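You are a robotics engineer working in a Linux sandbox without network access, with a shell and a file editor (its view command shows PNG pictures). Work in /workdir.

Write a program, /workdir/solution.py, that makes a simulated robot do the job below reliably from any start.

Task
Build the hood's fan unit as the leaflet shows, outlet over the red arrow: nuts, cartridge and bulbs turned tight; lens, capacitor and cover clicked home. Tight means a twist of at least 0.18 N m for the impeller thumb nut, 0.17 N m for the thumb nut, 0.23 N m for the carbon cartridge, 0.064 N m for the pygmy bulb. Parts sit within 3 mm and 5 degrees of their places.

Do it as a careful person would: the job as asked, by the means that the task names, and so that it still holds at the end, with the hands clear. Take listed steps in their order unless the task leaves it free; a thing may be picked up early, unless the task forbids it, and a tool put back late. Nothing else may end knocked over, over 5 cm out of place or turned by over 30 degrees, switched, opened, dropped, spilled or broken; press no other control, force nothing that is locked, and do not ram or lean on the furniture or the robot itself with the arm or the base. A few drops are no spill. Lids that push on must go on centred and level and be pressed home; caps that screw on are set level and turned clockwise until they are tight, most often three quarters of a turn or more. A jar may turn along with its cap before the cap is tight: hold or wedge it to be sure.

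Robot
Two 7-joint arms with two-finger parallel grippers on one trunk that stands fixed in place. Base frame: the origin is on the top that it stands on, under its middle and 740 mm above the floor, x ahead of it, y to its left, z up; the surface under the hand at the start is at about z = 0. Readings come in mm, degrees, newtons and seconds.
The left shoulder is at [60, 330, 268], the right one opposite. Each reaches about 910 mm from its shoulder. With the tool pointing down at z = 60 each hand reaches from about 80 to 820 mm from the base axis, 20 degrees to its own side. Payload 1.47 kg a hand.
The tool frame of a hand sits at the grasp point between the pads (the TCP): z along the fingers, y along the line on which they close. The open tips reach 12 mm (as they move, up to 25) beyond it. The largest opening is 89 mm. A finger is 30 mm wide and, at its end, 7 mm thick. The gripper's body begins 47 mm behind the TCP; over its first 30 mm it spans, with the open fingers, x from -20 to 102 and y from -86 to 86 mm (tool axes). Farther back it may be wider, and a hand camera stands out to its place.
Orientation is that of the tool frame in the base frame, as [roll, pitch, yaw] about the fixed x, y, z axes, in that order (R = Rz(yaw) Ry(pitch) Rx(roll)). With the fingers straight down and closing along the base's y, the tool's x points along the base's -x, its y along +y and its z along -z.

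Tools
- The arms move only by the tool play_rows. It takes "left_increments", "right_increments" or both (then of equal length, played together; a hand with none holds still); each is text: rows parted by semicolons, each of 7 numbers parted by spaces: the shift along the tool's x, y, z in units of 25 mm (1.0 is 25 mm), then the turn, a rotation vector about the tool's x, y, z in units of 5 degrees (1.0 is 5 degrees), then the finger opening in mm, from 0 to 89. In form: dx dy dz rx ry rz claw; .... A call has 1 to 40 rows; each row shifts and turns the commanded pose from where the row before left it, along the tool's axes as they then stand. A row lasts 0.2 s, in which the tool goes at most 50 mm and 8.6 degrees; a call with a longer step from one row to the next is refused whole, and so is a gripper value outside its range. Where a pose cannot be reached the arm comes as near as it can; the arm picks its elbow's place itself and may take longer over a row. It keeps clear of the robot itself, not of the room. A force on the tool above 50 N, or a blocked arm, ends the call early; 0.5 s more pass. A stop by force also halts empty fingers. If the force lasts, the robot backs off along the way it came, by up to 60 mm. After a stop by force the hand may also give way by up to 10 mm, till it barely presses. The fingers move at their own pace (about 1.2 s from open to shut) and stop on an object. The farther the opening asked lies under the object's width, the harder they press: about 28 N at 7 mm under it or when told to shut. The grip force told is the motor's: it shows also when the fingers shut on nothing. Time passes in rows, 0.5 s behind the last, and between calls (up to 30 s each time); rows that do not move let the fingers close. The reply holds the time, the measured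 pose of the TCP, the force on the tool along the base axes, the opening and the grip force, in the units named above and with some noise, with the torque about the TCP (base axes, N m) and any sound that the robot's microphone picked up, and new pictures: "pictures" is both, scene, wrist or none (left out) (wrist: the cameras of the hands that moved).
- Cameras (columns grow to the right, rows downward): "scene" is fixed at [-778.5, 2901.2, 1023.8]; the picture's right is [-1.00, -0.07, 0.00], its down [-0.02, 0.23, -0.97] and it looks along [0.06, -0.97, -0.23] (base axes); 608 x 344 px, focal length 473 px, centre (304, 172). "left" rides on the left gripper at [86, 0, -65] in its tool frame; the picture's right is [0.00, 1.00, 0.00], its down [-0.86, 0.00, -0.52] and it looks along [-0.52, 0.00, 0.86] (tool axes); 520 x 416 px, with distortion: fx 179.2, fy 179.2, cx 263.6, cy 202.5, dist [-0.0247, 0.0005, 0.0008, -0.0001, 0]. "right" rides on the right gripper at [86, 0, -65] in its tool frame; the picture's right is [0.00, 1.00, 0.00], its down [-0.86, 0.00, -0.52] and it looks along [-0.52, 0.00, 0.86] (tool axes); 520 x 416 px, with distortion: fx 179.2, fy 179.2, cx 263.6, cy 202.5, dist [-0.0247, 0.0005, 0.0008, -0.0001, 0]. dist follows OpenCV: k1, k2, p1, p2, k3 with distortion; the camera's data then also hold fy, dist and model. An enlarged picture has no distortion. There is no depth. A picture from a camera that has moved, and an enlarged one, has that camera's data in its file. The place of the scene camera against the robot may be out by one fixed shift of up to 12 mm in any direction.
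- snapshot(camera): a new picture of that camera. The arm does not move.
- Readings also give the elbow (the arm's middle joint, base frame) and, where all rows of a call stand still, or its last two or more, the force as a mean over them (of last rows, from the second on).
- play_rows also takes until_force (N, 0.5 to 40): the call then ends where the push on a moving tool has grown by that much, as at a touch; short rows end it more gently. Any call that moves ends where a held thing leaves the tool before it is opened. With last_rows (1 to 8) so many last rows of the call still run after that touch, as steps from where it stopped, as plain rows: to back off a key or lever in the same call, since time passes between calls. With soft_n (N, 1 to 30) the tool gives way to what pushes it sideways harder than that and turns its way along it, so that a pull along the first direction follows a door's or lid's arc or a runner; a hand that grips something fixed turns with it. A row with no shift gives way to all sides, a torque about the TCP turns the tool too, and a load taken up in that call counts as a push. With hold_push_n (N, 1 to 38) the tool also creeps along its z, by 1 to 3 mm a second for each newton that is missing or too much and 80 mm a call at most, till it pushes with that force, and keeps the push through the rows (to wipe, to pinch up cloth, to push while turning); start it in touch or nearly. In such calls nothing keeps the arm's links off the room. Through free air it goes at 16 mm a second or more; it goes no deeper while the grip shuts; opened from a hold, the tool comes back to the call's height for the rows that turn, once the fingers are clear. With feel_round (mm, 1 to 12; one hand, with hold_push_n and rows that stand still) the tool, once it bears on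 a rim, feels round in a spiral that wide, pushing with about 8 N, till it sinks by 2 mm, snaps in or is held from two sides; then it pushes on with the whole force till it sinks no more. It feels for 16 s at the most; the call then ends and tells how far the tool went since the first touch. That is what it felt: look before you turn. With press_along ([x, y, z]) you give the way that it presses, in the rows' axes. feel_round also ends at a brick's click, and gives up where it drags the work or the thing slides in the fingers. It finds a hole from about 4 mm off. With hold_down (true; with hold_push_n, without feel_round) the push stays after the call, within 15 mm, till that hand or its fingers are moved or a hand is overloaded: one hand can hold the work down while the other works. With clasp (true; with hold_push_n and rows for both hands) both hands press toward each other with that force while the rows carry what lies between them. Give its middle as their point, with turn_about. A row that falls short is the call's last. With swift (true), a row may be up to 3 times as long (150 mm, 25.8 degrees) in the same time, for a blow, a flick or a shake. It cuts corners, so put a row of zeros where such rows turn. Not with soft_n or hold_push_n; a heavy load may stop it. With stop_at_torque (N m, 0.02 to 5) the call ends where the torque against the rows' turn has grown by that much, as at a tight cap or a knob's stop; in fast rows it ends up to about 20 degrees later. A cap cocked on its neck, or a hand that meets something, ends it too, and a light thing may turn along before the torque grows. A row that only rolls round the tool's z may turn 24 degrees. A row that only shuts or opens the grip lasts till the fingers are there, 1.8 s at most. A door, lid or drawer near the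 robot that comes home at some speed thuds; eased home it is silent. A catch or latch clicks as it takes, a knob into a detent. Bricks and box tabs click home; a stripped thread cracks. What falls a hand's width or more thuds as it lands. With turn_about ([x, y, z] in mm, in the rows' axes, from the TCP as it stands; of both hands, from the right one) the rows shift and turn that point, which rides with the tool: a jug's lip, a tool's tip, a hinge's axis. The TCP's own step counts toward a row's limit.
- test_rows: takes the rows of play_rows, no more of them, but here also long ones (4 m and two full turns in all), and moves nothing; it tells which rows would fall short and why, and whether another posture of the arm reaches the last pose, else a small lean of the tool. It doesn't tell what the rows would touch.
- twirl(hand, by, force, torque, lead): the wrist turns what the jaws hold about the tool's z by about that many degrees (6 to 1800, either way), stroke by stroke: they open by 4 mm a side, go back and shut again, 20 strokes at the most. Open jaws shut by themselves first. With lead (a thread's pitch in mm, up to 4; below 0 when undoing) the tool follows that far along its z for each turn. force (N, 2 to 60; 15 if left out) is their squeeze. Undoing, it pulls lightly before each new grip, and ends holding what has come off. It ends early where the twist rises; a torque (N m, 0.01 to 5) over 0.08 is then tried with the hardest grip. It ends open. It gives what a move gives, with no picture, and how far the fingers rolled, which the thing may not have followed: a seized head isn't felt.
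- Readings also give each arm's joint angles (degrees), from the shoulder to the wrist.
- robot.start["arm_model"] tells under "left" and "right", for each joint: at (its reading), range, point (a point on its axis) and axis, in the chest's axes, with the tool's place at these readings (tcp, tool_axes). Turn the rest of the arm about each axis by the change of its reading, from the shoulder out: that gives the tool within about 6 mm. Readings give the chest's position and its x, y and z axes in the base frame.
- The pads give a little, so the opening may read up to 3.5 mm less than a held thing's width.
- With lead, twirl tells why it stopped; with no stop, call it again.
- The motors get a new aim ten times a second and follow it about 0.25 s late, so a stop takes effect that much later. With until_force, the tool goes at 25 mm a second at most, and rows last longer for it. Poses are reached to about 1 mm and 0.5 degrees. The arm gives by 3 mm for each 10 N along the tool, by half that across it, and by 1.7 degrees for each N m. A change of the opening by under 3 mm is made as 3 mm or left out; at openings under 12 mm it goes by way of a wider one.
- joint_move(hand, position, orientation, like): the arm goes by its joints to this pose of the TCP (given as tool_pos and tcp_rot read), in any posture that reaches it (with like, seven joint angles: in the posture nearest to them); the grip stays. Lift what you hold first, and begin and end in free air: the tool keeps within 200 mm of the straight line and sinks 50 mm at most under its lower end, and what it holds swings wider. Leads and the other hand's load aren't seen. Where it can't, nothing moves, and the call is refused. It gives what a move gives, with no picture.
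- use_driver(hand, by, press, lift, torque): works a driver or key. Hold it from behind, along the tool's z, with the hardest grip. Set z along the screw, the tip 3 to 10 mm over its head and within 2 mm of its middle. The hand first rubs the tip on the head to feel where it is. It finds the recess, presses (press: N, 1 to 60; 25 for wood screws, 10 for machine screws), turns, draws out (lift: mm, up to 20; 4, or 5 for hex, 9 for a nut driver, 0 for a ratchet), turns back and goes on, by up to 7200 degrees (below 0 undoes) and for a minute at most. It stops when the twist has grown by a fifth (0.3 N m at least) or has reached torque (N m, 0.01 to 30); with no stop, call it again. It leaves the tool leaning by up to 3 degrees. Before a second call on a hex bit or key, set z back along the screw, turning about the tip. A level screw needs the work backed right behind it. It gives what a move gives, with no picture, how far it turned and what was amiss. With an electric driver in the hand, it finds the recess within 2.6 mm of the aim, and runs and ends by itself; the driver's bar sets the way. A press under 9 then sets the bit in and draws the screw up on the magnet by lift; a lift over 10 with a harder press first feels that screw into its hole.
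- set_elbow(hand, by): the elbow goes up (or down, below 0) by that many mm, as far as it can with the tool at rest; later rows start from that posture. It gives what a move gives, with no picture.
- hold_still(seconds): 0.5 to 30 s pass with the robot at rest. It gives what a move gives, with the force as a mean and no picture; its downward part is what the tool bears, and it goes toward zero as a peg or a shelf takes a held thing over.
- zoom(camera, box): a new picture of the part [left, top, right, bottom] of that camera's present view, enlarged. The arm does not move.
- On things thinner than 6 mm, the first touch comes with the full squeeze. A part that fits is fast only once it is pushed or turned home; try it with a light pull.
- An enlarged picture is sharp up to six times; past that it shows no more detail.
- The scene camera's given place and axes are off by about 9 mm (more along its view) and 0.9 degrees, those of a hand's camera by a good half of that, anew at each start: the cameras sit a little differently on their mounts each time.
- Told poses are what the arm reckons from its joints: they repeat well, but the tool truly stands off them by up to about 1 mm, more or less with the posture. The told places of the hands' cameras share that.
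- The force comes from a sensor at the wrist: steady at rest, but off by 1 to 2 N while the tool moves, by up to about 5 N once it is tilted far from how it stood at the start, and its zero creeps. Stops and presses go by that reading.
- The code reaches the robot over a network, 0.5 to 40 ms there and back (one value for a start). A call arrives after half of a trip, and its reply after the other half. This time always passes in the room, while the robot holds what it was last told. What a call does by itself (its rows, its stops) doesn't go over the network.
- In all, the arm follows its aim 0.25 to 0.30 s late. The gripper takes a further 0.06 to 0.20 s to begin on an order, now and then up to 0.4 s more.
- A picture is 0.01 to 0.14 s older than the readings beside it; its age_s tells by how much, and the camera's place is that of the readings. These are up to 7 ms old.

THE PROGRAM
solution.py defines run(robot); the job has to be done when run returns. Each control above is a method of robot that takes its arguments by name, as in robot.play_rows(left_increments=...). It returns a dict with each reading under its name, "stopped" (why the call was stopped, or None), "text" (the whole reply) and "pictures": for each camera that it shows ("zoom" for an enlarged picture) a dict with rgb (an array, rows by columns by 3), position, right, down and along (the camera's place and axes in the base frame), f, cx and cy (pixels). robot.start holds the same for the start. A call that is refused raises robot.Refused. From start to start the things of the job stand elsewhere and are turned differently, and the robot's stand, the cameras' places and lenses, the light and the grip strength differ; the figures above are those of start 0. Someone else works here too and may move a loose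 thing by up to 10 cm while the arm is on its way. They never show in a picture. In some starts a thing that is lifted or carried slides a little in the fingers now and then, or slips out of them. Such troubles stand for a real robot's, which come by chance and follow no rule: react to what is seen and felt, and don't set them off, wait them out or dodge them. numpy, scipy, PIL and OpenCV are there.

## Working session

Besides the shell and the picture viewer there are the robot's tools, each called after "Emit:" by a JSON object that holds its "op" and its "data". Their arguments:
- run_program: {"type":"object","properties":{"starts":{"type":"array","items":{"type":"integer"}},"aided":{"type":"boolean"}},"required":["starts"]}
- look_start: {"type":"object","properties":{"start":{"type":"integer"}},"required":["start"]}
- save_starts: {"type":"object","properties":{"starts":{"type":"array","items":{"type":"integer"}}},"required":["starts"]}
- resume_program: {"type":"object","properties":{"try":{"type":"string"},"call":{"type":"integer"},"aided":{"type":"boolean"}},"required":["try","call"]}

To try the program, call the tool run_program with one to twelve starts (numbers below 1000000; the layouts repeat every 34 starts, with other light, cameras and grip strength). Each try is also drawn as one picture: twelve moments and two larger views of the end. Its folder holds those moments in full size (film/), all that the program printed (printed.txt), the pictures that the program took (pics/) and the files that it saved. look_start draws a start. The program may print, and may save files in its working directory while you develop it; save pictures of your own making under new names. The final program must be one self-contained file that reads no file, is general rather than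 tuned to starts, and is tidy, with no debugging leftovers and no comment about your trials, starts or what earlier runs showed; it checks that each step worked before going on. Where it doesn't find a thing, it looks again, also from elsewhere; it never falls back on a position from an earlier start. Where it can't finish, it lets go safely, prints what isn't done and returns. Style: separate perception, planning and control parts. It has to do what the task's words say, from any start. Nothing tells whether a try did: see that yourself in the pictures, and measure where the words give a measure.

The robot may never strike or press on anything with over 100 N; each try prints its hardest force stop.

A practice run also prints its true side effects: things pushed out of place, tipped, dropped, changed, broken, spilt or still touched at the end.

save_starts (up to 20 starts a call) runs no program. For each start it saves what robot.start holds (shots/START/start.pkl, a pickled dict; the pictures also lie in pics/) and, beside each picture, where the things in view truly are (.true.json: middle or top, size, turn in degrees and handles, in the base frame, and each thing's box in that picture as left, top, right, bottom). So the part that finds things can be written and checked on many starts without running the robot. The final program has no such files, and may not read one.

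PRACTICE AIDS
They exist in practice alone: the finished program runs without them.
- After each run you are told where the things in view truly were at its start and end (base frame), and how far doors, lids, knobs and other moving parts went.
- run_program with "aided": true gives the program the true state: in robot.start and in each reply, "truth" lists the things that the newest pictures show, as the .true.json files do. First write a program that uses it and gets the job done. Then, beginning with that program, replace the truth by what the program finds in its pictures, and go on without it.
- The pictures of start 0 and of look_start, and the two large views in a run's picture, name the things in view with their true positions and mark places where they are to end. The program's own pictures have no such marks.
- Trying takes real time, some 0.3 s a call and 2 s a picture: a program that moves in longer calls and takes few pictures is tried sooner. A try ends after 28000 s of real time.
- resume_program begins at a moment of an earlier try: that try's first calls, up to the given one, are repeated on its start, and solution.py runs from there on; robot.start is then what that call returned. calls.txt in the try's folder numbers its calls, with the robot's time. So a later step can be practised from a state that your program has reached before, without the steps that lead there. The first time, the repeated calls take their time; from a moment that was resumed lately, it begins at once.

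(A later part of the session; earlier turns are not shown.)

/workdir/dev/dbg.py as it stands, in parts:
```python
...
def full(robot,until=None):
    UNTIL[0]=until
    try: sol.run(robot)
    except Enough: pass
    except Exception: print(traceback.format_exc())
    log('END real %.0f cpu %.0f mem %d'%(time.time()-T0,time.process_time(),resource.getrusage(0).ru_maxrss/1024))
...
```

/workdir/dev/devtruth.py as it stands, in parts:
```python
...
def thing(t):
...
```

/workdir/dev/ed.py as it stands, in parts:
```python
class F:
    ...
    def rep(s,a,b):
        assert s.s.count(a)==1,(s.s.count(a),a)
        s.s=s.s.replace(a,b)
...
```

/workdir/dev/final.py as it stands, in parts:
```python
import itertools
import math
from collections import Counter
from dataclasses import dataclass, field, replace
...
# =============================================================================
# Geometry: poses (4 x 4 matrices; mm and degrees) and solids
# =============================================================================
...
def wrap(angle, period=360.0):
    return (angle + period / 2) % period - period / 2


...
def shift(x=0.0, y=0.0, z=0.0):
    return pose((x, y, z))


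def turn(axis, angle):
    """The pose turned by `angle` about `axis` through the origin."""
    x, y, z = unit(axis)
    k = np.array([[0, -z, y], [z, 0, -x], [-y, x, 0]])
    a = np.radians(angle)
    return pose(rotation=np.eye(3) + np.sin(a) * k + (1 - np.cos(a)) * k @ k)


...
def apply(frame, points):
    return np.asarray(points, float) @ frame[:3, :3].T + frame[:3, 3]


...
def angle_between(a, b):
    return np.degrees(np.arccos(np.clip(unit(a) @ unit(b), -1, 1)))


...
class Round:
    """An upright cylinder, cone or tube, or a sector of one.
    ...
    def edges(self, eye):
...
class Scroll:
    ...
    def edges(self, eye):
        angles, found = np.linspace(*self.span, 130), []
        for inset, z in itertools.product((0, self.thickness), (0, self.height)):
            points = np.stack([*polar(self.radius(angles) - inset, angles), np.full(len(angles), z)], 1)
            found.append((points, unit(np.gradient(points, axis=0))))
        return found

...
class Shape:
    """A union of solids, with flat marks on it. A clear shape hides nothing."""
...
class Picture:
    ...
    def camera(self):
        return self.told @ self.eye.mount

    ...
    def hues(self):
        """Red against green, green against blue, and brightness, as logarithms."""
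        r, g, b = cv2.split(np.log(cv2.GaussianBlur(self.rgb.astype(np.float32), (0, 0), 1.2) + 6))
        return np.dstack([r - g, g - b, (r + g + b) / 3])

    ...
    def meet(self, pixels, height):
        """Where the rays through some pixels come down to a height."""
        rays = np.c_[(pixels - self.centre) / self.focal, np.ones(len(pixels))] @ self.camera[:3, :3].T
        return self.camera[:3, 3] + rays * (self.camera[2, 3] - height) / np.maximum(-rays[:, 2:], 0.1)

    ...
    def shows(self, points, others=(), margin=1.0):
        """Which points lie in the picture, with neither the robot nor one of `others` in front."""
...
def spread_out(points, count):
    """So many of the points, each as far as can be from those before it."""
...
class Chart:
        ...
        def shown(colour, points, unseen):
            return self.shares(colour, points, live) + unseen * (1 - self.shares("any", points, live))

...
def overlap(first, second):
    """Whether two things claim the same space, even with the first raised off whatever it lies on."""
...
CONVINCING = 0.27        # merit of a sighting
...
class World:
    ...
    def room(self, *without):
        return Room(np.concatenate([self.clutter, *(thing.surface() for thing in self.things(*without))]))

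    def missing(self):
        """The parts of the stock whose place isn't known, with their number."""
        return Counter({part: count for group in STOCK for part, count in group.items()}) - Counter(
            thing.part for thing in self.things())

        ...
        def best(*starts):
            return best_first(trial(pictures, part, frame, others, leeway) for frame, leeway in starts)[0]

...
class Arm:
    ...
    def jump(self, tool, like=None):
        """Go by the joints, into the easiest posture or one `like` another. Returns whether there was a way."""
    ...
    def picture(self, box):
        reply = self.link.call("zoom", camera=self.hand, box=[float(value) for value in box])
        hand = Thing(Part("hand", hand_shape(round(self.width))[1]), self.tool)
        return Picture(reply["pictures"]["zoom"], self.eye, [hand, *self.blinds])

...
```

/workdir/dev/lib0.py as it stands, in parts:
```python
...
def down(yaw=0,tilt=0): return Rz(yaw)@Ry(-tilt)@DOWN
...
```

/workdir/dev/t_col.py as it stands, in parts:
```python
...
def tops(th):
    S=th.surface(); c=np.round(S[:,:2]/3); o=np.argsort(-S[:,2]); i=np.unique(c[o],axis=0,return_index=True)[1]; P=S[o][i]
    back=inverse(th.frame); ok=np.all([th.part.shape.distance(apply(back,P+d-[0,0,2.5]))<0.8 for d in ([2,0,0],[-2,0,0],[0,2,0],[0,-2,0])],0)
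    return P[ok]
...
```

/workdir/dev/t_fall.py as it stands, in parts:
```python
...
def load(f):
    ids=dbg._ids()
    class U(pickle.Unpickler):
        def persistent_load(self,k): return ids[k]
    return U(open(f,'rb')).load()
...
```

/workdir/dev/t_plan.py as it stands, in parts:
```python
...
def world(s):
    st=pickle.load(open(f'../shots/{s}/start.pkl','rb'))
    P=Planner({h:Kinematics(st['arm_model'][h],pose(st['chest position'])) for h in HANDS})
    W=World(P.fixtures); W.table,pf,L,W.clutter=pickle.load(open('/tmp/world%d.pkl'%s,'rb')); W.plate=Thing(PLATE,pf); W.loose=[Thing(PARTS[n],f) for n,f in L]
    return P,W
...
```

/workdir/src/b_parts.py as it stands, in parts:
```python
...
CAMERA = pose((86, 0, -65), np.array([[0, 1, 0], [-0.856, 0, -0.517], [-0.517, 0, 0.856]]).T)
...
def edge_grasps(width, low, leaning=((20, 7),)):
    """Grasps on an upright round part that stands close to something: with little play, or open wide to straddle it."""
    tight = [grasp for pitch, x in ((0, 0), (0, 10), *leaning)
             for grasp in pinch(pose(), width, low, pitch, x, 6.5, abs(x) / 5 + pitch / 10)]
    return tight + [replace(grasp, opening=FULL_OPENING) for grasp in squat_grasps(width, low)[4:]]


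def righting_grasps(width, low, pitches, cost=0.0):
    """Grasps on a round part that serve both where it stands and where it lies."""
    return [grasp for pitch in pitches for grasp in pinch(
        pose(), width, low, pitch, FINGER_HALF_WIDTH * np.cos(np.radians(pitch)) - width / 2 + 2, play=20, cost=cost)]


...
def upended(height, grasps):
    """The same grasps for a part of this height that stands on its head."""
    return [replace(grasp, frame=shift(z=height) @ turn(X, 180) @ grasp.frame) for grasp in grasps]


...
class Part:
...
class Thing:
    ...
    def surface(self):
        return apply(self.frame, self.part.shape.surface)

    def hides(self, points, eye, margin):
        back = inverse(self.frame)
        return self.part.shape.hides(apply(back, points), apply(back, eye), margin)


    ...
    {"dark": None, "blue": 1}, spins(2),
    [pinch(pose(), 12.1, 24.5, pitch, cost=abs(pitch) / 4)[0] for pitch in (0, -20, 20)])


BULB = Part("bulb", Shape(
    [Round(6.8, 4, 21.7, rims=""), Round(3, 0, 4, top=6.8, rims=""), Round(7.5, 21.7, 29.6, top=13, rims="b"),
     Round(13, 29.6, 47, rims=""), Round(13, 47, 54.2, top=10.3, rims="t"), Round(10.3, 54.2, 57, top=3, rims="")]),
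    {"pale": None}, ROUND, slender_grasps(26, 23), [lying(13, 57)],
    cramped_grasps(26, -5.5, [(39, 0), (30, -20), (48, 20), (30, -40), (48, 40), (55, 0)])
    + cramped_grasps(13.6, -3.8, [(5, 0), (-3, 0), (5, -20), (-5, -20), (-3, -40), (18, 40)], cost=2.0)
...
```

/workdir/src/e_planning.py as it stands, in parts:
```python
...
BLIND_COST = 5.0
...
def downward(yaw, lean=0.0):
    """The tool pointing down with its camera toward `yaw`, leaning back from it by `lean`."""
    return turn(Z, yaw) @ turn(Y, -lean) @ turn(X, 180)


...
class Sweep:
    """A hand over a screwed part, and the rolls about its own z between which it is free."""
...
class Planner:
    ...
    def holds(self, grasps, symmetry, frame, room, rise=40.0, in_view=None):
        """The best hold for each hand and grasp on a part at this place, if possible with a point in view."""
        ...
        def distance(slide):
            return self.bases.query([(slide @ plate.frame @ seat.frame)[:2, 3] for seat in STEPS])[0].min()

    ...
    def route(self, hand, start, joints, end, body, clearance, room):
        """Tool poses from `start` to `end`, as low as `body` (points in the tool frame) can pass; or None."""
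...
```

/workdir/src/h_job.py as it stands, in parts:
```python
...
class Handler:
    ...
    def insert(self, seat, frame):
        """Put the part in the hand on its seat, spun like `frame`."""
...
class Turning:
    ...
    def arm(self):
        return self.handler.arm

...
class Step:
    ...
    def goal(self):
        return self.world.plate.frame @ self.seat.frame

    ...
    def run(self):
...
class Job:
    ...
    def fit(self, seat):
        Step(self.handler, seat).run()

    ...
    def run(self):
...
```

```bash
cd /workdir && for n in 808 958 1092 1529 1597 2350; do sed -n "$((n-1)),$((n+1))p" dev/final.py; echo ---; done; awk 'length>120' dev/final.py | wc -l; awk 'length>120 {print NR": "length}' dev/final.py | tr '\n' ' '
```

```text
    flat = tops.reshape(-1, 3)
    inside = {main: np.r_[spread_out(tops[low & (depth > 1.9) & (depth < 5)], 32), spread_out(tops[low & (depth > 2.9)], 16)]}
    for colour in others:
---
        frames = [thing.frame @ nest for thing in chart.known if thing.part is HOLDER for nest in NESTS]
        guesses += [((colour_share(chart.pictures, "pale", Thing(BULB, frame), chart.known) or 0) ** 2, frame) for frame in frames]
    guesses = [(score, Thing(part, frame)) for score, frame in sorted(guesses, key=lambda guess: -guess[0])]
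---
        goal = goal @ turn(Z, heading(thing.frame[:2, 0]) - heading(goal[:2, 0]))
        straight = [0.5, 0.5, 2.5, 0, 0, 0], CLOSE, 0.0
        askew = [4, 4, 4, 5, 5, 4 * (thing.part.symmetry is not ROUND)], WIDE, 0.2
---
    def turnover(self, thing, room):
        """A pick and place, given like a transfer, after which a part that is the wrong way up settles another way."""
        part = thing.part
---
    def lookouts(self, target, eyes, room):
        """For each place of the camera that is in reach: the cost, hand and pose that best show `target`."""
        found = []
---
            if taking.grasp in self.seat.part.turnovers:
                self.world.loose.remove(self.thing)
                self.pilot.look_round(self.thing.middle, self.seat.part, fallen=True)
---
36
474: 122 524: 124 601: 121 644: 125 667: 122 759: 121 798: 122 801: 124 808: 126 813: 121 832: 123 894: 121 895: 121 900: 124 932: 122 958: 131 1089: 126 1107: 121 1144: 125 1163: 122 1180: 124 1188: 122 1246: 125 1316: 121 1419: 124 1475: 125 1517: 126 1518: 121 1585: 128 1679: 124 1872: 122 1886: 124 2209: 124 2266: 121 2280: 121 2321: 126 
```

```bash
cd /workdir && awk 'length>120 && $0 !~ /log\(/ {print FILENAME":"FNR": "$0}' src/*.py | sed 's#src/##'
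```

```text
b_parts.py:193:                     last_resorts=edge_grasps(25.2, 13), turnovers=upended(27.1, righting_grasps(25.2, 1.8, (35, 55, 90))),
b_parts.py:243:              [grasp for angle, width in ((0, 37.9), (90, 53.9)) for pitch, x in ((0, 0), (15, 0), (30, 0), (45, 3), (60, 0))
c_perception.py:8:         "yellow": (0.02, 0.62), "orange": (0.4, 0.12), "red": (0.55, -0.2)}   # red-green and green-blue, from the wood's
c_perception.py:51:         nearest = np.argmin([np.sum((hues[..., :2] - np.float32(self.eye.wood + hue)) ** 2, -1) for hue in HUES.values()], 0)
c_perception.py:74:         return cv2.resize(np.uint8(255 * free.reshape(grid.shape[:2])), tuple(self.size), interpolation=cv2.INTER_NEAREST)
c_perception.py:166:             weights = np.minimum(strengths, 0.04) * (strengths > 0.008) * np.exp(-0.5 * (offsets / window[:, None]) ** 2)
c_perception.py:205:     axes = [np.arange(low - 2 * margin, high + 2 * margin, step) for low, high in zip(surface.min(0)[:2], surface.max(0))]
c_perception.py:208:         tops[part.shape.distance(apply(back, (tops * [1, 1, 0] + z * Z).reshape(-1, 3))).reshape(tops.shape[:2]) < 0, 2] = z
c_perception.py:215:     inside = {main: np.r_[spread_out(tops[low & (depth > 1.9) & (depth < 5)], 32), spread_out(tops[low & (depth > 2.9)], 16)]}
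c_perception.py:220:     return inside, spread_out(tops[low & (depth == step)], 36), spread_out(tops[low & (np.abs(gap - margin) < step)], 36)
c_perception.py:239:         self.masks = [mask & picture.uncovered(things, self.floor + 3) for picture, mask in zip(self.pictures, self.masks)]
c_perception.py:301:                 score *= np.max([shown("table", apply(frame, ring * [1, 1, up]), 0.75) for up in (0, 1)], 0).mean(0) ** 2
c_perception.py:302:             found.append(np.c_[score, self.places(np.transpose(np.divmod(live, self.size[1]))), np.full(len(live), yaw)])
c_perception.py:307:             turned = (np.abs(wrap(found[:, 3] - yaw, span)) > 35) & (sum(math.dist((x, y), b[2]) < reach for b in best) < 4)
c_perception.py:339:     """Slide a thing on its floor until it matches the pictures; with `leeway`, raise and tilt it too. Returns the fit."""
c_perception.py:365:         guesses += [((colour_share(chart.pictures, "pale", Thing(BULB, frame), chart.known) or 0) ** 2, frame) for frame in frames]
c_perception.py:499:         """Measure how a part sits on its guide: straight or, if that fits much better, askew. Returns whether it is there."""
c_perception.py:518:         """Measure how a part sits between the fingers: as it was taken or, if that fits much better, slid and turned."""
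c_perception.py:559:                 if merit > CONVINCING and thing.part in self.missing() and not any(overlap(thing, other) for other in found):
c_perception.py:578:             near = [math.dist(entry.thing.middle, trials[0].thing.middle) < 10 + part.shape.reach / 2 for entry in trials]
c_perception.py:598:             found = best(*((found.thing.frame @ turn(Z, angle), 3) for angle in np.arange(0, 360 / len(part.symmetry), 15)))
c_perception.py:607:         places = places[(known.query(places)[0] > 22) & (np.clip(places, *(self.table + [[25], [-25]])) == places).all(1)]
d_kinematics.py:57:             return np.concatenate([np.linspace(a, b, int(np.linalg.norm(b - a) / 30) + 2) for a, b in zip(knots, knots[1:])])
e_planning.py:22: MAST = Part("camera mast", Shape([Round(50, 0, 72), Block((155, 56), 72, 114, (-40, 0)), Round(26, 114, 700, (-50, 0))]))
e_planning.py:125:         """The shift, with the part passing between the fingers, to where a hand at an arm's base can come straight down."""
e_planning.py:181:                 awkward += [BLIND_COST * room.hides(in_view, apply(tool, CAMERA[:3, 3]) + rise * Z) for tool in tools[spins]]
e_planning.py:223:             best = [hold.grasp for holds in (picks, goals) for hold in sorted(holds.values(), key=lambda hold: hold.cost)[:6]]
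e_planning.py:224:             stopovers = self.stopovers(part, dict.fromkeys(best + part.grasps * (len(part.rests) > 2)), part.rests, room)
e_planning.py:291:         return Sweep(hand, middle, rolls[run[0]], rolls[run[-1]], np.mean(costs[run]) + 60 / len(run)) if len(run) > 4 else None
f_control.py:25:             self.clicked |= any("snap" in line or "click" in line for line in reply["text"].splitlines() if "heard" in line)
h_job.py:40:         path = self.planner.route(arm.hand, arm.aim, arm.joints, tool, body, height, self.world.room(load and load.thing))
h_job.py:55:         if not (arm.jump(tool, like) or any(arm.jump(shift(x, side * y, 340) @ downward(side * 45)) and arm.jump(tool, like)
h_job.py:385:         self.sweep = min(filter(None, sweeps), key=lambda sweep: sweep.cost + HANDOVER_COST * (sweep.hand != self.arm.hand))
h_job.py:445:         """Whether these twists, one for each small step, show the thread's end: by their peak or by slipping fingers."""
h_job.py:459:                     reply = self.arm.roll(self.sweep.last - start, thread.pitch, thread.pace, stop_at_torque=thread.snug)
h_job.py:501:         return self.height < height and math.dist(frame[:2, 3], self.goal[:2, 3]) < 4.5 and angle_between(frame[:3, 2], Z) < 4
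```

```bash
cd /workdir && sed -n 1,289p src/c_perception.py
```

```text
# =============================================================================
# Perception: fitting the models' edges to pictures
# =============================================================================

HUES = {"wood": (0, 0), "beige": (-0.11, -0.12), "grey": (-0.18, -0.25), "blue": (-0.5, -0.62),
        "yellow": (0.02, 0.62), "orange": (0.4, 0.12), "red": (0.55, -0.2)}   # red-green and green-blue, from the wood's


@dataclass
class Eye:
    """What has been learnt about a hand's camera."""
    mount: np.ndarray = field(default_factory=pose)                                # how it sits off its told place
    wood: np.ndarray = field(default_factory=lambda: np.array([0.18, 0.29]))       # the table's hue in its pictures

    def learn_wood(self, pictures):
        hues = np.concatenate([picture.hues()[::5, ::5, :2].reshape(-1, 2) for picture in pictures])
        for reach in (0.16, 0.1, 0.06):
            self.wood = np.median(hues[np.linalg.norm(hues - self.wood, axis=1) < reach], axis=0)


class Picture:
    """An undistorted picture. `blinds` are the parts of the robot that may stand in its way."""

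    def __init__(self, data, eye, blinds):
        u, _, v = np.linalg.svd(np.array([data["right"], data["down"], data["along"]]).T)
        self.told = pose(data["position"], u @ v)
        self.eye, self.blinds = eye, blinds
        self.rgb, self.focal = np.asarray(data["rgb"]), data["f"]
        self.centre = np.array([data["cx"], data["cy"]]) - 0.5
        self.size = np.array(self.rgb.shape[1::-1])

    @property
    def camera(self):
        return self.told @ self.eye.mount

    @cached_property
    def tones(self):
        return cv2.GaussianBlur(np.sqrt(self.rgb.astype(np.float32) / 255 + 0.01), (0, 0), 0.9)

    def hues(self):
        """Red against green, green against blue, and brightness, as logarithms."""
        r, g, b = cv2.split(np.log(cv2.GaussianBlur(self.rgb.astype(np.float32), (0, 0), 1.2) + 6))
        return np.dstack([r - g, g - b, (r + g + b) / 3])

    @cached_property
    def colours(self):
        """A mask for each named colour, and one of the edges."""
        hues = self.hues()
        nearest = np.argmin([np.sum((hues[..., :2] - np.float32(self.eye.wood + hue)) ** 2, -1) for hue in HUES.values()], 0)
        masks = {name: nearest == i for i, name in enumerate(HUES)}
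        light = hues[..., 2] - np.median(hues[masks["wood"], 2] if masks["wood"].mean() > 0.05 else hues[..., 2] - 0.3)
        masks["dark"] = masks["grey"] & (light < -0.3) | (nearest < 3) & (light < -0.55)
        masks["pale"] = (masks["grey"] + 0.5 * masks["beige"]) * (light > -0.35)
        masks["table"] = masks["wood"] + 0.5 * masks["beige"]
        masks["any"] = np.ones_like(masks["wood"])
        slope = np.linalg.norm(np.dstack([cv2.Sobel(self.tones, -1, *order) / 8 for order in ((1, 0), (0, 1))]), axis=2)
        masks["edge"] = cv2.dilate(np.uint8(slope > 0.014), np.ones((5, 5)))
        return {name: np.uint8(255.0 * mask) for name, mask in masks.items()}

    def meet(self, pixels, height):
        """Where the rays through some pixels come down to a height."""
        rays = np.c_[(pixels - self.centre) / self.focal, np.ones(len(pixels))] @ self.camera[:3, :3].T
        return self.camera[:3, 3] + rays * (self.camera[2, 3] - height) / np.maximum(-rays[:, 2:], 0.1)

    def uncovered(self, things, height):
        """A mask of the pixels that show nothing of the things above a height."""
        grid = np.stack(np.meshgrid(*(np.arange(2, size, 5) for size in self.size)), -1)
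        ground = self.meet(grid.reshape(-1, 2), height)
        free = np.ones(len(ground), bool)
        for thing in things:
            free[free] = ~thing.hides(ground[free], self.camera[:3, 3], 2.0)
        return cv2.resize(np.uint8(255 * free.reshape(grid.shape[:2])), tuple(self.size), interpolation=cv2.INTER_NEAREST)

    def project(self, points):
        """Pixels and depths of points in the base frame."""
        local = apply(inverse(self.camera), points)
        depth = local[..., 2]
        return local[..., :2] / np.maximum(depth, 1.0)[..., None] * self.focal + self.centre, depth

    def shows(self, points, others=(), margin=1.0):
        """Which points lie in the picture, with neither the robot nor one of `others` in front."""
        pixels, depth = self.project(points)
        shown = (depth > 20) & (pixels > 3).all(1) & (pixels < self.size - 4).all(1)
        for thing in (*self.blinds, *others):
            if not thing.part.shape.clear and shown.any():
                shown[shown] = ~thing.hides(points[shown], self.camera[:3, 3], margin)
        return shown

    def edge_peaks(self, pixels, normals, reach, count=4):
        """Offsets and strengths of the strongest edges along each normal."""
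        steps = np.arange(-reach - 1, reach + 1.01, 0.5)
        tangents = normals[:, ::-1] * [-1, 1]
        profile = 0
        for aside in (-1.5, 0, 1.5):
            grid = (pixels[:, None] + steps[:, None] * normals[:, None] + aside * tangents[:, None]).astype(np.float32)
            profile = profile + cv2.remap(self.tones, grid, None, cv2.INTER_LINEAR, None, cv2.BORDER_REPLICATE) / 3
        slope = np.linalg.norm(profile[:, 2:] - profile[:, :-2], axis=2)
        before, here, after = slope[:, :-2], slope[:, 1:-1], slope[:, 2:]
        strengths = np.where((here > before) & (here >= after), here, 0)
        offsets = steps[2:-2] + 0.25 * (before - after) / np.minimum(before - 2 * here + after, -1e-9)
        best = np.argsort(-strengths, axis=1)[:, :count]
        return np.take_along_axis(offsets, best, 1), np.take_along_axis(strengths, best, 1)


def visible_edges(picture, things, others):
    """Points and tangents, in the base frame, of the edges of `things` that the picture should show."""
    eye, found = picture.camera[:3, 3], []
    for thing in things:
        points, tangents = thing.part.shape.edges(apply(inverse(thing.frame), eye))
        points, tangents = apply(thing.frame, points), tangents @ thing.frame[:3, :3].T
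        shown = picture.shows(points, others)
        shown &= np.linalg.norm(np.cross(tangents, unit(points - eye)), axis=1) > 0.3
        for blind in things:
            if not blind.part.shape.clear and shown.any():
                shown[shown] = ~blind.hides(points[shown], eye, -0.15)
        found.append((points[shown], tangents[shown]))
    return np.concatenate([f[0] for f in found]), np.concatenate([f[1] for f in found])


@dataclass
class Fit:
    motion: np.ndarray   # takes the things from where they were thought to be to where they are seen
    support: float       # share of the expected edge points that were found
    points: int          # number of expected edge points


LEVEL = np.array([1.0, 1.0, 0.0, 0.0, 0.0, 0.0])
YAW = np.array([0.0, 0.0, 0.0, 0.0, 0.0, 1.0])
ASKEW = np.array([0.0, 0.0, 1.0, 2.5, 2.5, 0.0])
MOUNT_FREEDOM = np.array([5.0, 5.0, 5.0, 0.6, 0.6, 0.6])
FAINTNESS = 0.74   # share of a clear thing's edges that show at best
FINE = (1.2, 0.8, 0.5, 0.4, 0.3, 0.3)
CLOSE = (3, 2, 1.5, *FINE)
COARSE = (7, 6, 5, 4, 3, 2, *FINE)
WIDE = (10, 8, *COARSE)
SEARCH = (6, 5, 4, 3, 2.5, 2, 1.5, 1.2, 1.2)


def fit_edges(pictures, things, pivot, freedom, spreads=FINE, others=(), mount_freedom=np.zeros(6)):
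    """Move `things` as one body until their edges lie on those in the pictures.

    `freedom` tells by how much they may be off along and about the axes of `pivot`, and
    `mount_freedom` the same for the camera. Edges are sought within each of `spreads` in turn.
    """
    sigma = np.maximum(np.r_[freedom, mount_freedom], 1e-4)
    state, mount, edges = np.zeros(12), pictures[0].eye.mount, {}
    motion, found, expected = pose(), 0, 0
    for step, spread in enumerate(spreads):
        normal, pull = np.diag(sigma ** -2.0), -state * sigma ** -2.0
        moved, found, expected = motion @ pivot, 0, 0
        for picture in pictures:
            if step in (0, len(spreads) - 4):
                points, tangents = visible_edges(picture, [Thing(t.part, motion @ t.frame) for t in things], others)
                edges[picture] = apply(inverse(motion), points), tangents @ motion[:3, :3]
            points, tangents = apply(motion, edges[picture][0]), edges[picture][1] @ motion[:3, :3].T
            if len(points) < 3:
                continue
            camera = picture.camera
            pixels, depth = picture.project(points)
            normals = unit(picture.project(points + 0.1 * tangents)[0] - pixels)[:, ::-1] * [-1, 1]
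            scale = picture.focal / np.maximum(depth, 20)
            window = np.maximum(0.6 * spread * scale, 0.8)
            offsets, strengths = picture.edge_peaks(pixels, normals, int(min(40, 2.5 * window.max() + 1)))
            weights = np.minimum(strengths, 0.04) * (strengths > 0.008) * np.exp(-0.5 * (offsets / window[:, None]) ** 2)
            total = weights.sum(1)
            error = (weights * offsets).sum(1) / (total + 1e-9)
            weight = 0.2 * total / (total + 0.01) / window ** 2
            outward = np.einsum("ij,ij->i", normals, pixels - picture.centre) / picture.focal
            gradient = np.c_[normals, -outward] * scale[:, None] @ camera[:3, :3].T
            jacobian = np.hstack([sign * block @ frame[:3, :3] for sign, frame in ((1, moved), (-1, camera))
                                  for block in (gradient, np.radians(np.cross(points - frame[:3, 3], gradient)))])
            normal += jacobian.T @ (jacobian * weight[:, None])
            pull += jacobian.T @ (weight * error)
            found, expected = found + np.sum(total > 0.008), expected + len(points)
        state += np.linalg.solve(normal, pull) * (1.3 if spread > 1 else 1.0)
        motion = pivot @ twist(state[:6]) @ inverse(pivot)
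        if mount_freedom.any():
            pictures[0].eye.mount = mount @ twist(state[6:])
    return Fit(motion, found / max(expected, 1) / (FAINTNESS if things[0].part.shape.clear else 1), expected)


# =============================================================================
# Perception: finding things on the table
# =============================================================================

CELL, STOREY, HIGHEST_CHARTED = 3.0, 6.0, 135.0


def spread_out(points, count):
    """So many of the points, each as far as can be from those before it."""
    chosen, distance = [], np.linalg.norm(points - points.mean(0), axis=1) + 1e6
    while len(chosen) < min(count, len(points)):
        chosen.append(points[distance.argmax()])
        distance = np.minimum(distance, np.linalg.norm(points - chosen[-1], axis=1))
    return np.array(chosen)


@lru_cache(maxsize=None)
def template(part, rest):
    """A part from above: points that show each of its colours, points on its outline, and points just outside it."""
    back, surface = inverse(part.spills[rest]), apply(part.spills[rest], part.shape.surface)
    step, margin = 1.0 + part.shape.reach / 200, 5.0 + part.shape.reach / 40
    axes = [np.arange(low - 2 * margin, high + 2 * margin, step) for low, high in zip(surface.min(0)[:2], surface.max(0))]
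    tops = np.stack(np.meshgrid(*axes, [0.0]), -1)[:, :, 0]
    for z in np.arange(1, surface[:, 2].max(), 2 * step):
        tops[part.shape.distance(apply(back, (tops * [1, 1, 0] + z * Z).reshape(-1, 3))).reshape(tops.shape[:2]) < 0, 2] = z
    depth = step * ndimage.distance_transform_edt(tops[..., 2])
    gap, nearest = ndimage.distance_transform_edt(tops[..., 2] == 0, step, return_indices=True)
    tops[..., 2] = tops[(*nearest, 2)]
    low = tops[..., 2] < HIGHEST_CHARTED
    main, *others = part.colours
    flat = tops.reshape(-1, 3)
    inside = {main: np.r_[spread_out(tops[low & (depth > 1.9) & (depth < 5)], 32), spread_out(tops[low & (depth > 2.9)], 16)]}
    for colour in others:
        points = flat[part.shape.solids[part.colours[colour]].distance(apply(back, flat)) < -0.1]
        if len(points):
            inside[colour] = spread_out(points[points[:, 2] > points[:, 2].max() - 1], 16)
    return inside, spread_out(tops[low & (depth == step)], 36), spread_out(tops[low & (np.abs(gap - margin) < step)], 36)


class Chart:
    """The table from above: which share of the pictures shows a colour at each cell and height.

    `table` and `region` are pairs of corners. Neither the room beyond the table counts, nor the known things
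    where they rise above `floor`, the height at which parts are sought.
    """

    def __init__(self, pictures, table, region=None, floor=0.0):
        self.pictures, self.table, self.floor, self.border = pictures, np.array(table, float), floor, 90
        low, high = np.clip(table if region is None else region, *table)
        self.corner = low - self.border * CELL
        self.size = ((high - low) / CELL).astype(int) + 2 * self.border + 1
        self.masks = [picture.uncovered(picture.blinds, floor) for picture in pictures]
        self.known, self.counts = [], {}

    def add(self, things):
        self.masks = [mask & picture.uncovered(things, self.floor + 3) for picture, mask in zip(self.pictures, self.masks)]
        self.known, self.counts = [*self.known, *things], {}

    def places(self, cells):
        return self.corner + CELL * np.asarray(cells)

    def cells(self, places):
        return np.round((places[..., :2] - self.corner) / CELL).astype(int).clip(0, self.size - 1)

    def count(self, colour, storey):
        """The colour's share at each cell; for "any", whether the cell is seen."""
        if (colour, storey) not in self.counts:
            total, seen, height = np.zeros(self.size, np.float32), np.zeros(self.size, np.float32), storey * STOREY
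            for picture, mask in zip(self.pictures, self.masks):
                eye, view = picture.camera[:3, 3], picture.meet(picture.size * [[0, 0], [0, 1], [1, 0], [1, 1]], height)
                table = self.table + (eye[:2] - self.table) * height / eye[2]
                low, high = self.cells(np.clip([view.min(0)[:2], view.max(0)[:2]], *table))
                if (high > low).all() and eye[2] > height + 20:
                    lens = np.c_[np.diag([picture.focal, picture.focal, 0])[:, :2], [*picture.centre, 1]]
                    plane = np.c_[CELL * np.eye(4)[:, [1, 0]], [*self.places(low), height, 1]]
                    for sums, image in ((total, picture.colours[colour] & mask), (seen, mask)):
                        sums[low[0]:high[0], low[1]:high[1]] += cv2.warpPerspective(
                            image, lens @ inverse(picture.camera)[:3] @ plane, tuple((high - low)[::-1]),
                            flags=cv2.INTER_LINEAR | cv2.WARP_INVERSE_MAP)
            self.counts[colour, storey] = np.float16(total / np.maximum(seen, 255))
        return self.counts[colour, storey]

    def shares(self, colour, points, cells):
        """The colour's share at each of the points, as seen from each of the cells."""
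        offsets = np.round(points[:, :2] / CELL).astype(int) @ [self.size[1], 1]
        storeys = np.round(points[:, 2] / STOREY).astype(int)
        return np.array([self.count(colour, storey).take(cells + offset) for offset, storey in zip(offsets, storeys)],
                        np.float32)

    def wooden_top(self):
        """Two corners of the largest stretch of wood."""
        wood = ndimage.binary_opening(self.count("wood", 0) > 0.5, iterations=3)
        labels = ndimage.label(wood)[0]
        cells = np.argwhere(labels == np.bincount(labels[wood]).argmax())
        return self.places([cells.min(0) + 2, cells.max(0) - 2])

    def guesses(self, part, rest, count):
        """The poses at which the colours best match a part in this rest, with their scores."""
        def shown(colour, points, unseen):
            return self.shares(colour, points, live) + unseen * (1 - self.shares("any", points, live))

        inside, rim, ring = template(part, rest)
        main, reach = next(iter(inside)), np.linalg.norm(ring[:, :2], axis=1).max()
        stride = 1 + int(reach / 130)
        grid = np.stack(np.meshgrid(*(np.arange(self.border, size - self.border, stride) for size in self.size)), -1)
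        cells = grid.reshape(-1, 2) @ [self.size[1], 1]
```

```bash
cd /workdir && cp dev/final.py /tmp/final_before.py && python - <<'E'
import sys
sys.path.insert(0,'dev')
from ed import F
with F('src/a_geometry.py') as f:
    f.rep('''import itertools
import math
''','''"""Builds the hood's fan unit, step by step as the leaflet shows.

Models      the solids of the hand and of each part, the ways to hold them, and their seats on the plate.
Perception  finds things in the hand cameras' pictures by colour, and measures them by fitting the models' edges.
Planning    chooses hand, grasp, regrasps and routes that keep clear of the room and of the robot.
Control     takes, sets in, turns and presses each part, checks the result, and recovers from what went wrong.

Lengths are in mm, angles in degrees, forces in N and twists in N m; poses are 4 x 4 matrices in the base frame.
"""

import itertools
import math
''')
    f.rep('# Geometry: poses (4 x 4 matrices; mm and degrees) and solids','# Geometry: poses and solids')
with F('src/b_parts.py') as f:
    f.rep('''                    last_resorts=edge_grasps(25.2, 13), turnovers=upended(27.1, righting_grasps(25.2, 1.8, (35, 55, 90))),
                    tilts=(25, 50, 73, 90, 180))''','''                    last_resorts=edge_grasps(25.2, 13),
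                    turnovers=upended(27.1, righting_grasps(25.2, 1.8, (35, 55, 90))), tilts=(25, 50, 73, 90, 180))''')
    f.rep('''((0, 37.9), (90, 53.9)) for pitch''','''((0, 37.9), (90, 53.9))
              for pitch''')
    f.rep('''for pitch in (0, -20, 20)])


BULB''','''for pitch in (0, -20, 20)])

BULB''')
with F('src/c_perception.py') as f:
    f.rep('''HUES = {"wood"''','''# Red against green and green against blue, from the wood's.
HUES = {"wood"''')
    f.rep('''   # red-green and green-blue, from the wood's''','')
    f.rep('''        nearest = np.argmin([np.sum((hues[..., :2] - np.float32(self.eye.wood + hue)) ** 2, -1) for hue in HUES.values()], 0)
''','''        named = np.float32([self.eye.wood + hue for hue in HUES.values()])
        nearest = np.argmin([np.sum((hues[..., :2] - hue) ** 2, -1) for hue in named], 0)
''')
    f.rep('''        return cv2.resize(np.uint8(255 * free.reshape(grid.shape[:2])), tuple(self.size), interpolation=cv2.INTER_NEAREST)
''','''        mask = np.uint8(255 * free.reshape(grid.shape[:2]))
        return cv2.resize(mask, tuple(self.size), interpolation=cv2.INTER_NEAREST)
''')
    f.rep('''            weights = np.minimum(strengths, 0.04) * (strengths > 0.008) * np.exp(-0.5 * (offsets / window[:, None]) ** 2)
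''','''            nearness = np.exp(-0.5 * (offsets / window[:, None]) ** 2)
            weights = np.minimum(strengths, 0.04) * (strengths > 0.008) * nearness
''')
    f.rep('''    axes = [np.arange(low - 2 * margin, high + 2 * margin, step) for low, high in zip(surface.min(0)[:2], surface.max(0))]
''','''    axes = [np.arange(values.min() - 2 * margin, values.max() + 2 * margin, step) for values in surface.T[:2]]
''')
    f.rep('''        tops[part.shape.distance(apply(back, (tops * [1, 1, 0] + z * Z).reshape(-1, 3))).reshape(tops.shape[:2]) < 0, 2] = z
''','''        level = (tops * [1, 1, 0] + z * Z).reshape(-1, 3)
        tops[part.shape.distance(apply(back, level)).reshape(tops.shape[:2]) < 0, 2] = z
''')
    f.rep('''(depth < 5)], 32), spread_out''','''(depth < 5)], 32),
                          spread_out''')
    f.rep('''    return inside, spread_out(tops[low & (depth == step)], 36), spread_out(tops[low & (np.abs(gap - margin) < step)], 36)
''','''    rim, ring = depth == step, np.abs(gap - margin) < step
    return inside, spread_out(tops[low & rim], 36), spread_out(tops[low & ring], 36)
''')
    f.rep('''self.floor + 3) for picture, mask''','''self.floor + 3)
                      for picture, mask''')
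    f.rep('''                eye, view = picture.camera[:3, 3], picture.meet(picture.size * [[0, 0], [0, 1], [1, 0], [1, 1]], height)
''','''                eye = picture.camera[:3, 3]
                view = picture.meet(picture.size * [[0, 0], [0, 1], [1, 0], [1, 1]], height)
''')
    f.rep('''                score *= np.max([shown("table", apply(frame, ring * [1, 1, up]), 0.75) for up in (0, 1)], 0).mean(0) ** 2
            found.append(np.c_[score, self.places(np.transpose(np.divmod(live, self.size[1]))), np.full(len(live), yaw)])
''','''                bare = np.max([shown("table", apply(frame, ring * [1, 1, up]), 0.75) for up in (0, 1)], 0)
                score *= bare.mean(0) ** 2
            places = self.places(np.transpose(np.divmod(live, self.size[1])))
            found.append(np.c_[score, places, np.full(len(live), yaw)])
''')
    f.rep('''            turned = (np.abs(wrap(found[:, 3] - yaw, span)) > 35) & (sum(math.dist((x, y), b[2]) < reach for b in best) < 4)
''','''            few_here = sum(math.dist((x, y), entry[2]) < reach for entry in best) < 4
            turned = (np.abs(wrap(found[:, 3] - yaw, span)) > 35) & few_here
''')
    f.rep('''"""Slide a thing on its floor until it matches the pictures; with `leeway`, raise and tilt it too. Returns the fit."""''','''"""Slide a thing until it matches the pictures; with `leeway`, raise and tilt it too. Returns the fit."""''')
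    f.rep('''or 0) ** 2, frame) for frame''','''or 0) ** 2, frame)
                    for frame''')
    f.rep('''"""Measure how a part sits on its guide: straight or, if that fits much better, askew. Returns whether it is there."""''','''"""Measure how a part sits on its guide, straight or else askew. Returns whether it is there."""''')
    f.rep('''"""Measure how a part sits between the fingers: as it was taken or, if that fits much better, slid and turned."""''','''"""Measure how a part sits between the fingers: as it was taken, or else slid and turned."""''')
    f.rep('''                if merit > CONVINCING and thing.part in self.missing() and not any(overlap(thing, other) for other in found):
''','''                if (merit > CONVINCING and thing.part in self.missing()
                        and not any(overlap(thing, other) for other in found)):
''')
    f.rep('''            near = [math.dist(entry.thing.middle, trials[0].thing.middle) < 10 + part.shape.reach / 2 for entry in trials]
''','''            spot = trials[0].thing.middle
            near = [math.dist(entry.thing.middle, spot) < 10 + part.shape.reach / 2 for entry in trials]
''')
    f.rep('''            found = best(*((found.thing.frame @ turn(Z, angle), 3) for angle in np.arange(0, 360 / len(part.symmetry), 15)))
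''','''            angles = np.arange(0, 360 / len(part.symmetry), 15)
            found = best(*((found.thing.frame @ turn(Z, angle), 3) for angle in angles))
''')
    f.rep('''        places = places[(known.query(places)[0] > 22) & (np.clip(places, *(self.table + [[25], [-25]])) == places).all(1)]
''','''        on_table = (np.clip(places, *(self.table + [[25], [-25]])) == places).all(1)
        places = places[on_table & (known.query(places)[0] > 22)]
''')
with F('src/d_kinematics.py') as f:
    f.rep('''/ 30) + 2) for a, b''','''/ 30) + 2)
                                   for a, b''')
with F('src/e_planning.py') as f:
    f.rep('''MAST = Part("camera mast", Shape([Round(50''','''MAST = Part("camera mast", Shape(
    [Round(50''')
    f.rep('''"""The shift, with the part passing between the fingers, to where a hand at an arm's base can come straight down."""''','''"""The shift, square to the grip, to where a hand that is close by an arm's base can come straight down."""''')
    f.rep('''                awkward += [BLIND_COST * room.hides(in_view, apply(tool, CAMERA[:3, 3]) + rise * Z) for tool in tools[spins]]
''','''                eyes = [apply(tool, CAMERA[:3, 3]) + rise * Z for tool in tools[spins]]
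                awkward += [BLIND_COST * room.hides(in_view, eye) for eye in eyes]
''')
    f.rep('''for holds in (picks, goals) for hold in sorted(holds.values(), key=lambda hold: hold.cost)[:6]]
            stopovers = self.stopovers(part, dict.fromkeys(best + part.grasps * (len(part.rests) > 2)), part.rests, room)
''','''for holds in (picks, goals)
                    for hold in sorted(holds.values(), key=lambda hold: hold.cost)[:6]]
            grasps = dict.fromkeys(best + part.grasps * (len(part.rests) > 2))
            stopovers = self.stopovers(part, grasps, part.rests, room)
''')
    f.rep('''        return Sweep(hand, middle, rolls[run[0]], rolls[run[-1]], np.mean(costs[run]) + 60 / len(run)) if len(run) > 4 else None
''','''        if len(run) < 5:
            return None
        return Sweep(hand, middle, rolls[run[0]], rolls[run[-1]], np.mean(costs[run]) + 60 / len(run))
''')
with F('src/f_control.py') as f:
    f.rep('''            self.clicked |= any("snap" in line or "click" in line for line in reply["text"].splitlines() if "heard" in line)
''','''            sounds = [line for line in reply["text"].splitlines() if "heard" in line]
            self.clicked |= any("snap" in sound or "click" in sound for sound in sounds)
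''')
with F('src/h_job.py') as f:
    f.rep('''        path = self.planner.route(arm.hand, arm.aim, arm.joints, tool, body, height, self.world.room(load and load.thing))
''','''        room = self.world.room(load and load.thing)
        path = self.planner.route(arm.hand, arm.aim, arm.joints, tool, body, height, room)
''')
    f.rep('''        if not (arm.jump(tool, like) or any(arm.jump(shift(x, side * y, 340) @ downward(side * 45)) and arm.jump(tool, like)
                                            for x, y in ((330, 560), (400, 200)))):
''','''        detours = [shift(x, side * y, 340) @ downward(side * 45) for x, y in ((330, 560), (400, 200))]
        if not (arm.jump(tool, like) or any(arm.jump(detour) and arm.jump(tool, like) for detour in detours)):
''')
    f.rep('''        self.sweep = min(filter(None, sweeps), key=''','''        self.sweep = min(filter(None, sweeps),
                         key=''')
    f.rep('''"""Whether these twists, one for each small step, show the thread's end: by their peak or by slipping fingers."""''','''"""Whether these twists, one for each small step, show the thread's end: by a peak, or by slipping fingers."""''')
    f.rep('''thread.pitch, thread.pace, stop_at_torque''','''thread.pitch, thread.pace,
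                                          stop_at_torque''')
    f.rep('''        return self.height < height and math.dist(frame[:2, 3], self.goal[:2, 3]) < 4.5 and angle_between(frame[:3, 2], Z) < 4
''','''        return (self.height < height and math.dist(frame[:2, 3], self.goal[:2, 3]) < 4.5
                and angle_between(frame[:3, 2], Z) < 4)
''')
E
python dev/build.py final; awk 'length>120 {print FNR": "$0}' solution.py; python dev/undef.py | tail -6; wc solution.py; grep -n "log\b\|# keep" solution.py
```

```text
unused globals ['run']
unused methods []
unread attrs []
unread fields []
unknown attrs []
long lines []
  2510  14634 125681 solution.py
648:        r, g, b = cv2.split(np.log(cv2.GaussianBlur(self.rgb.astype(np.float32), (0, 0), 1.2) + 6))
```

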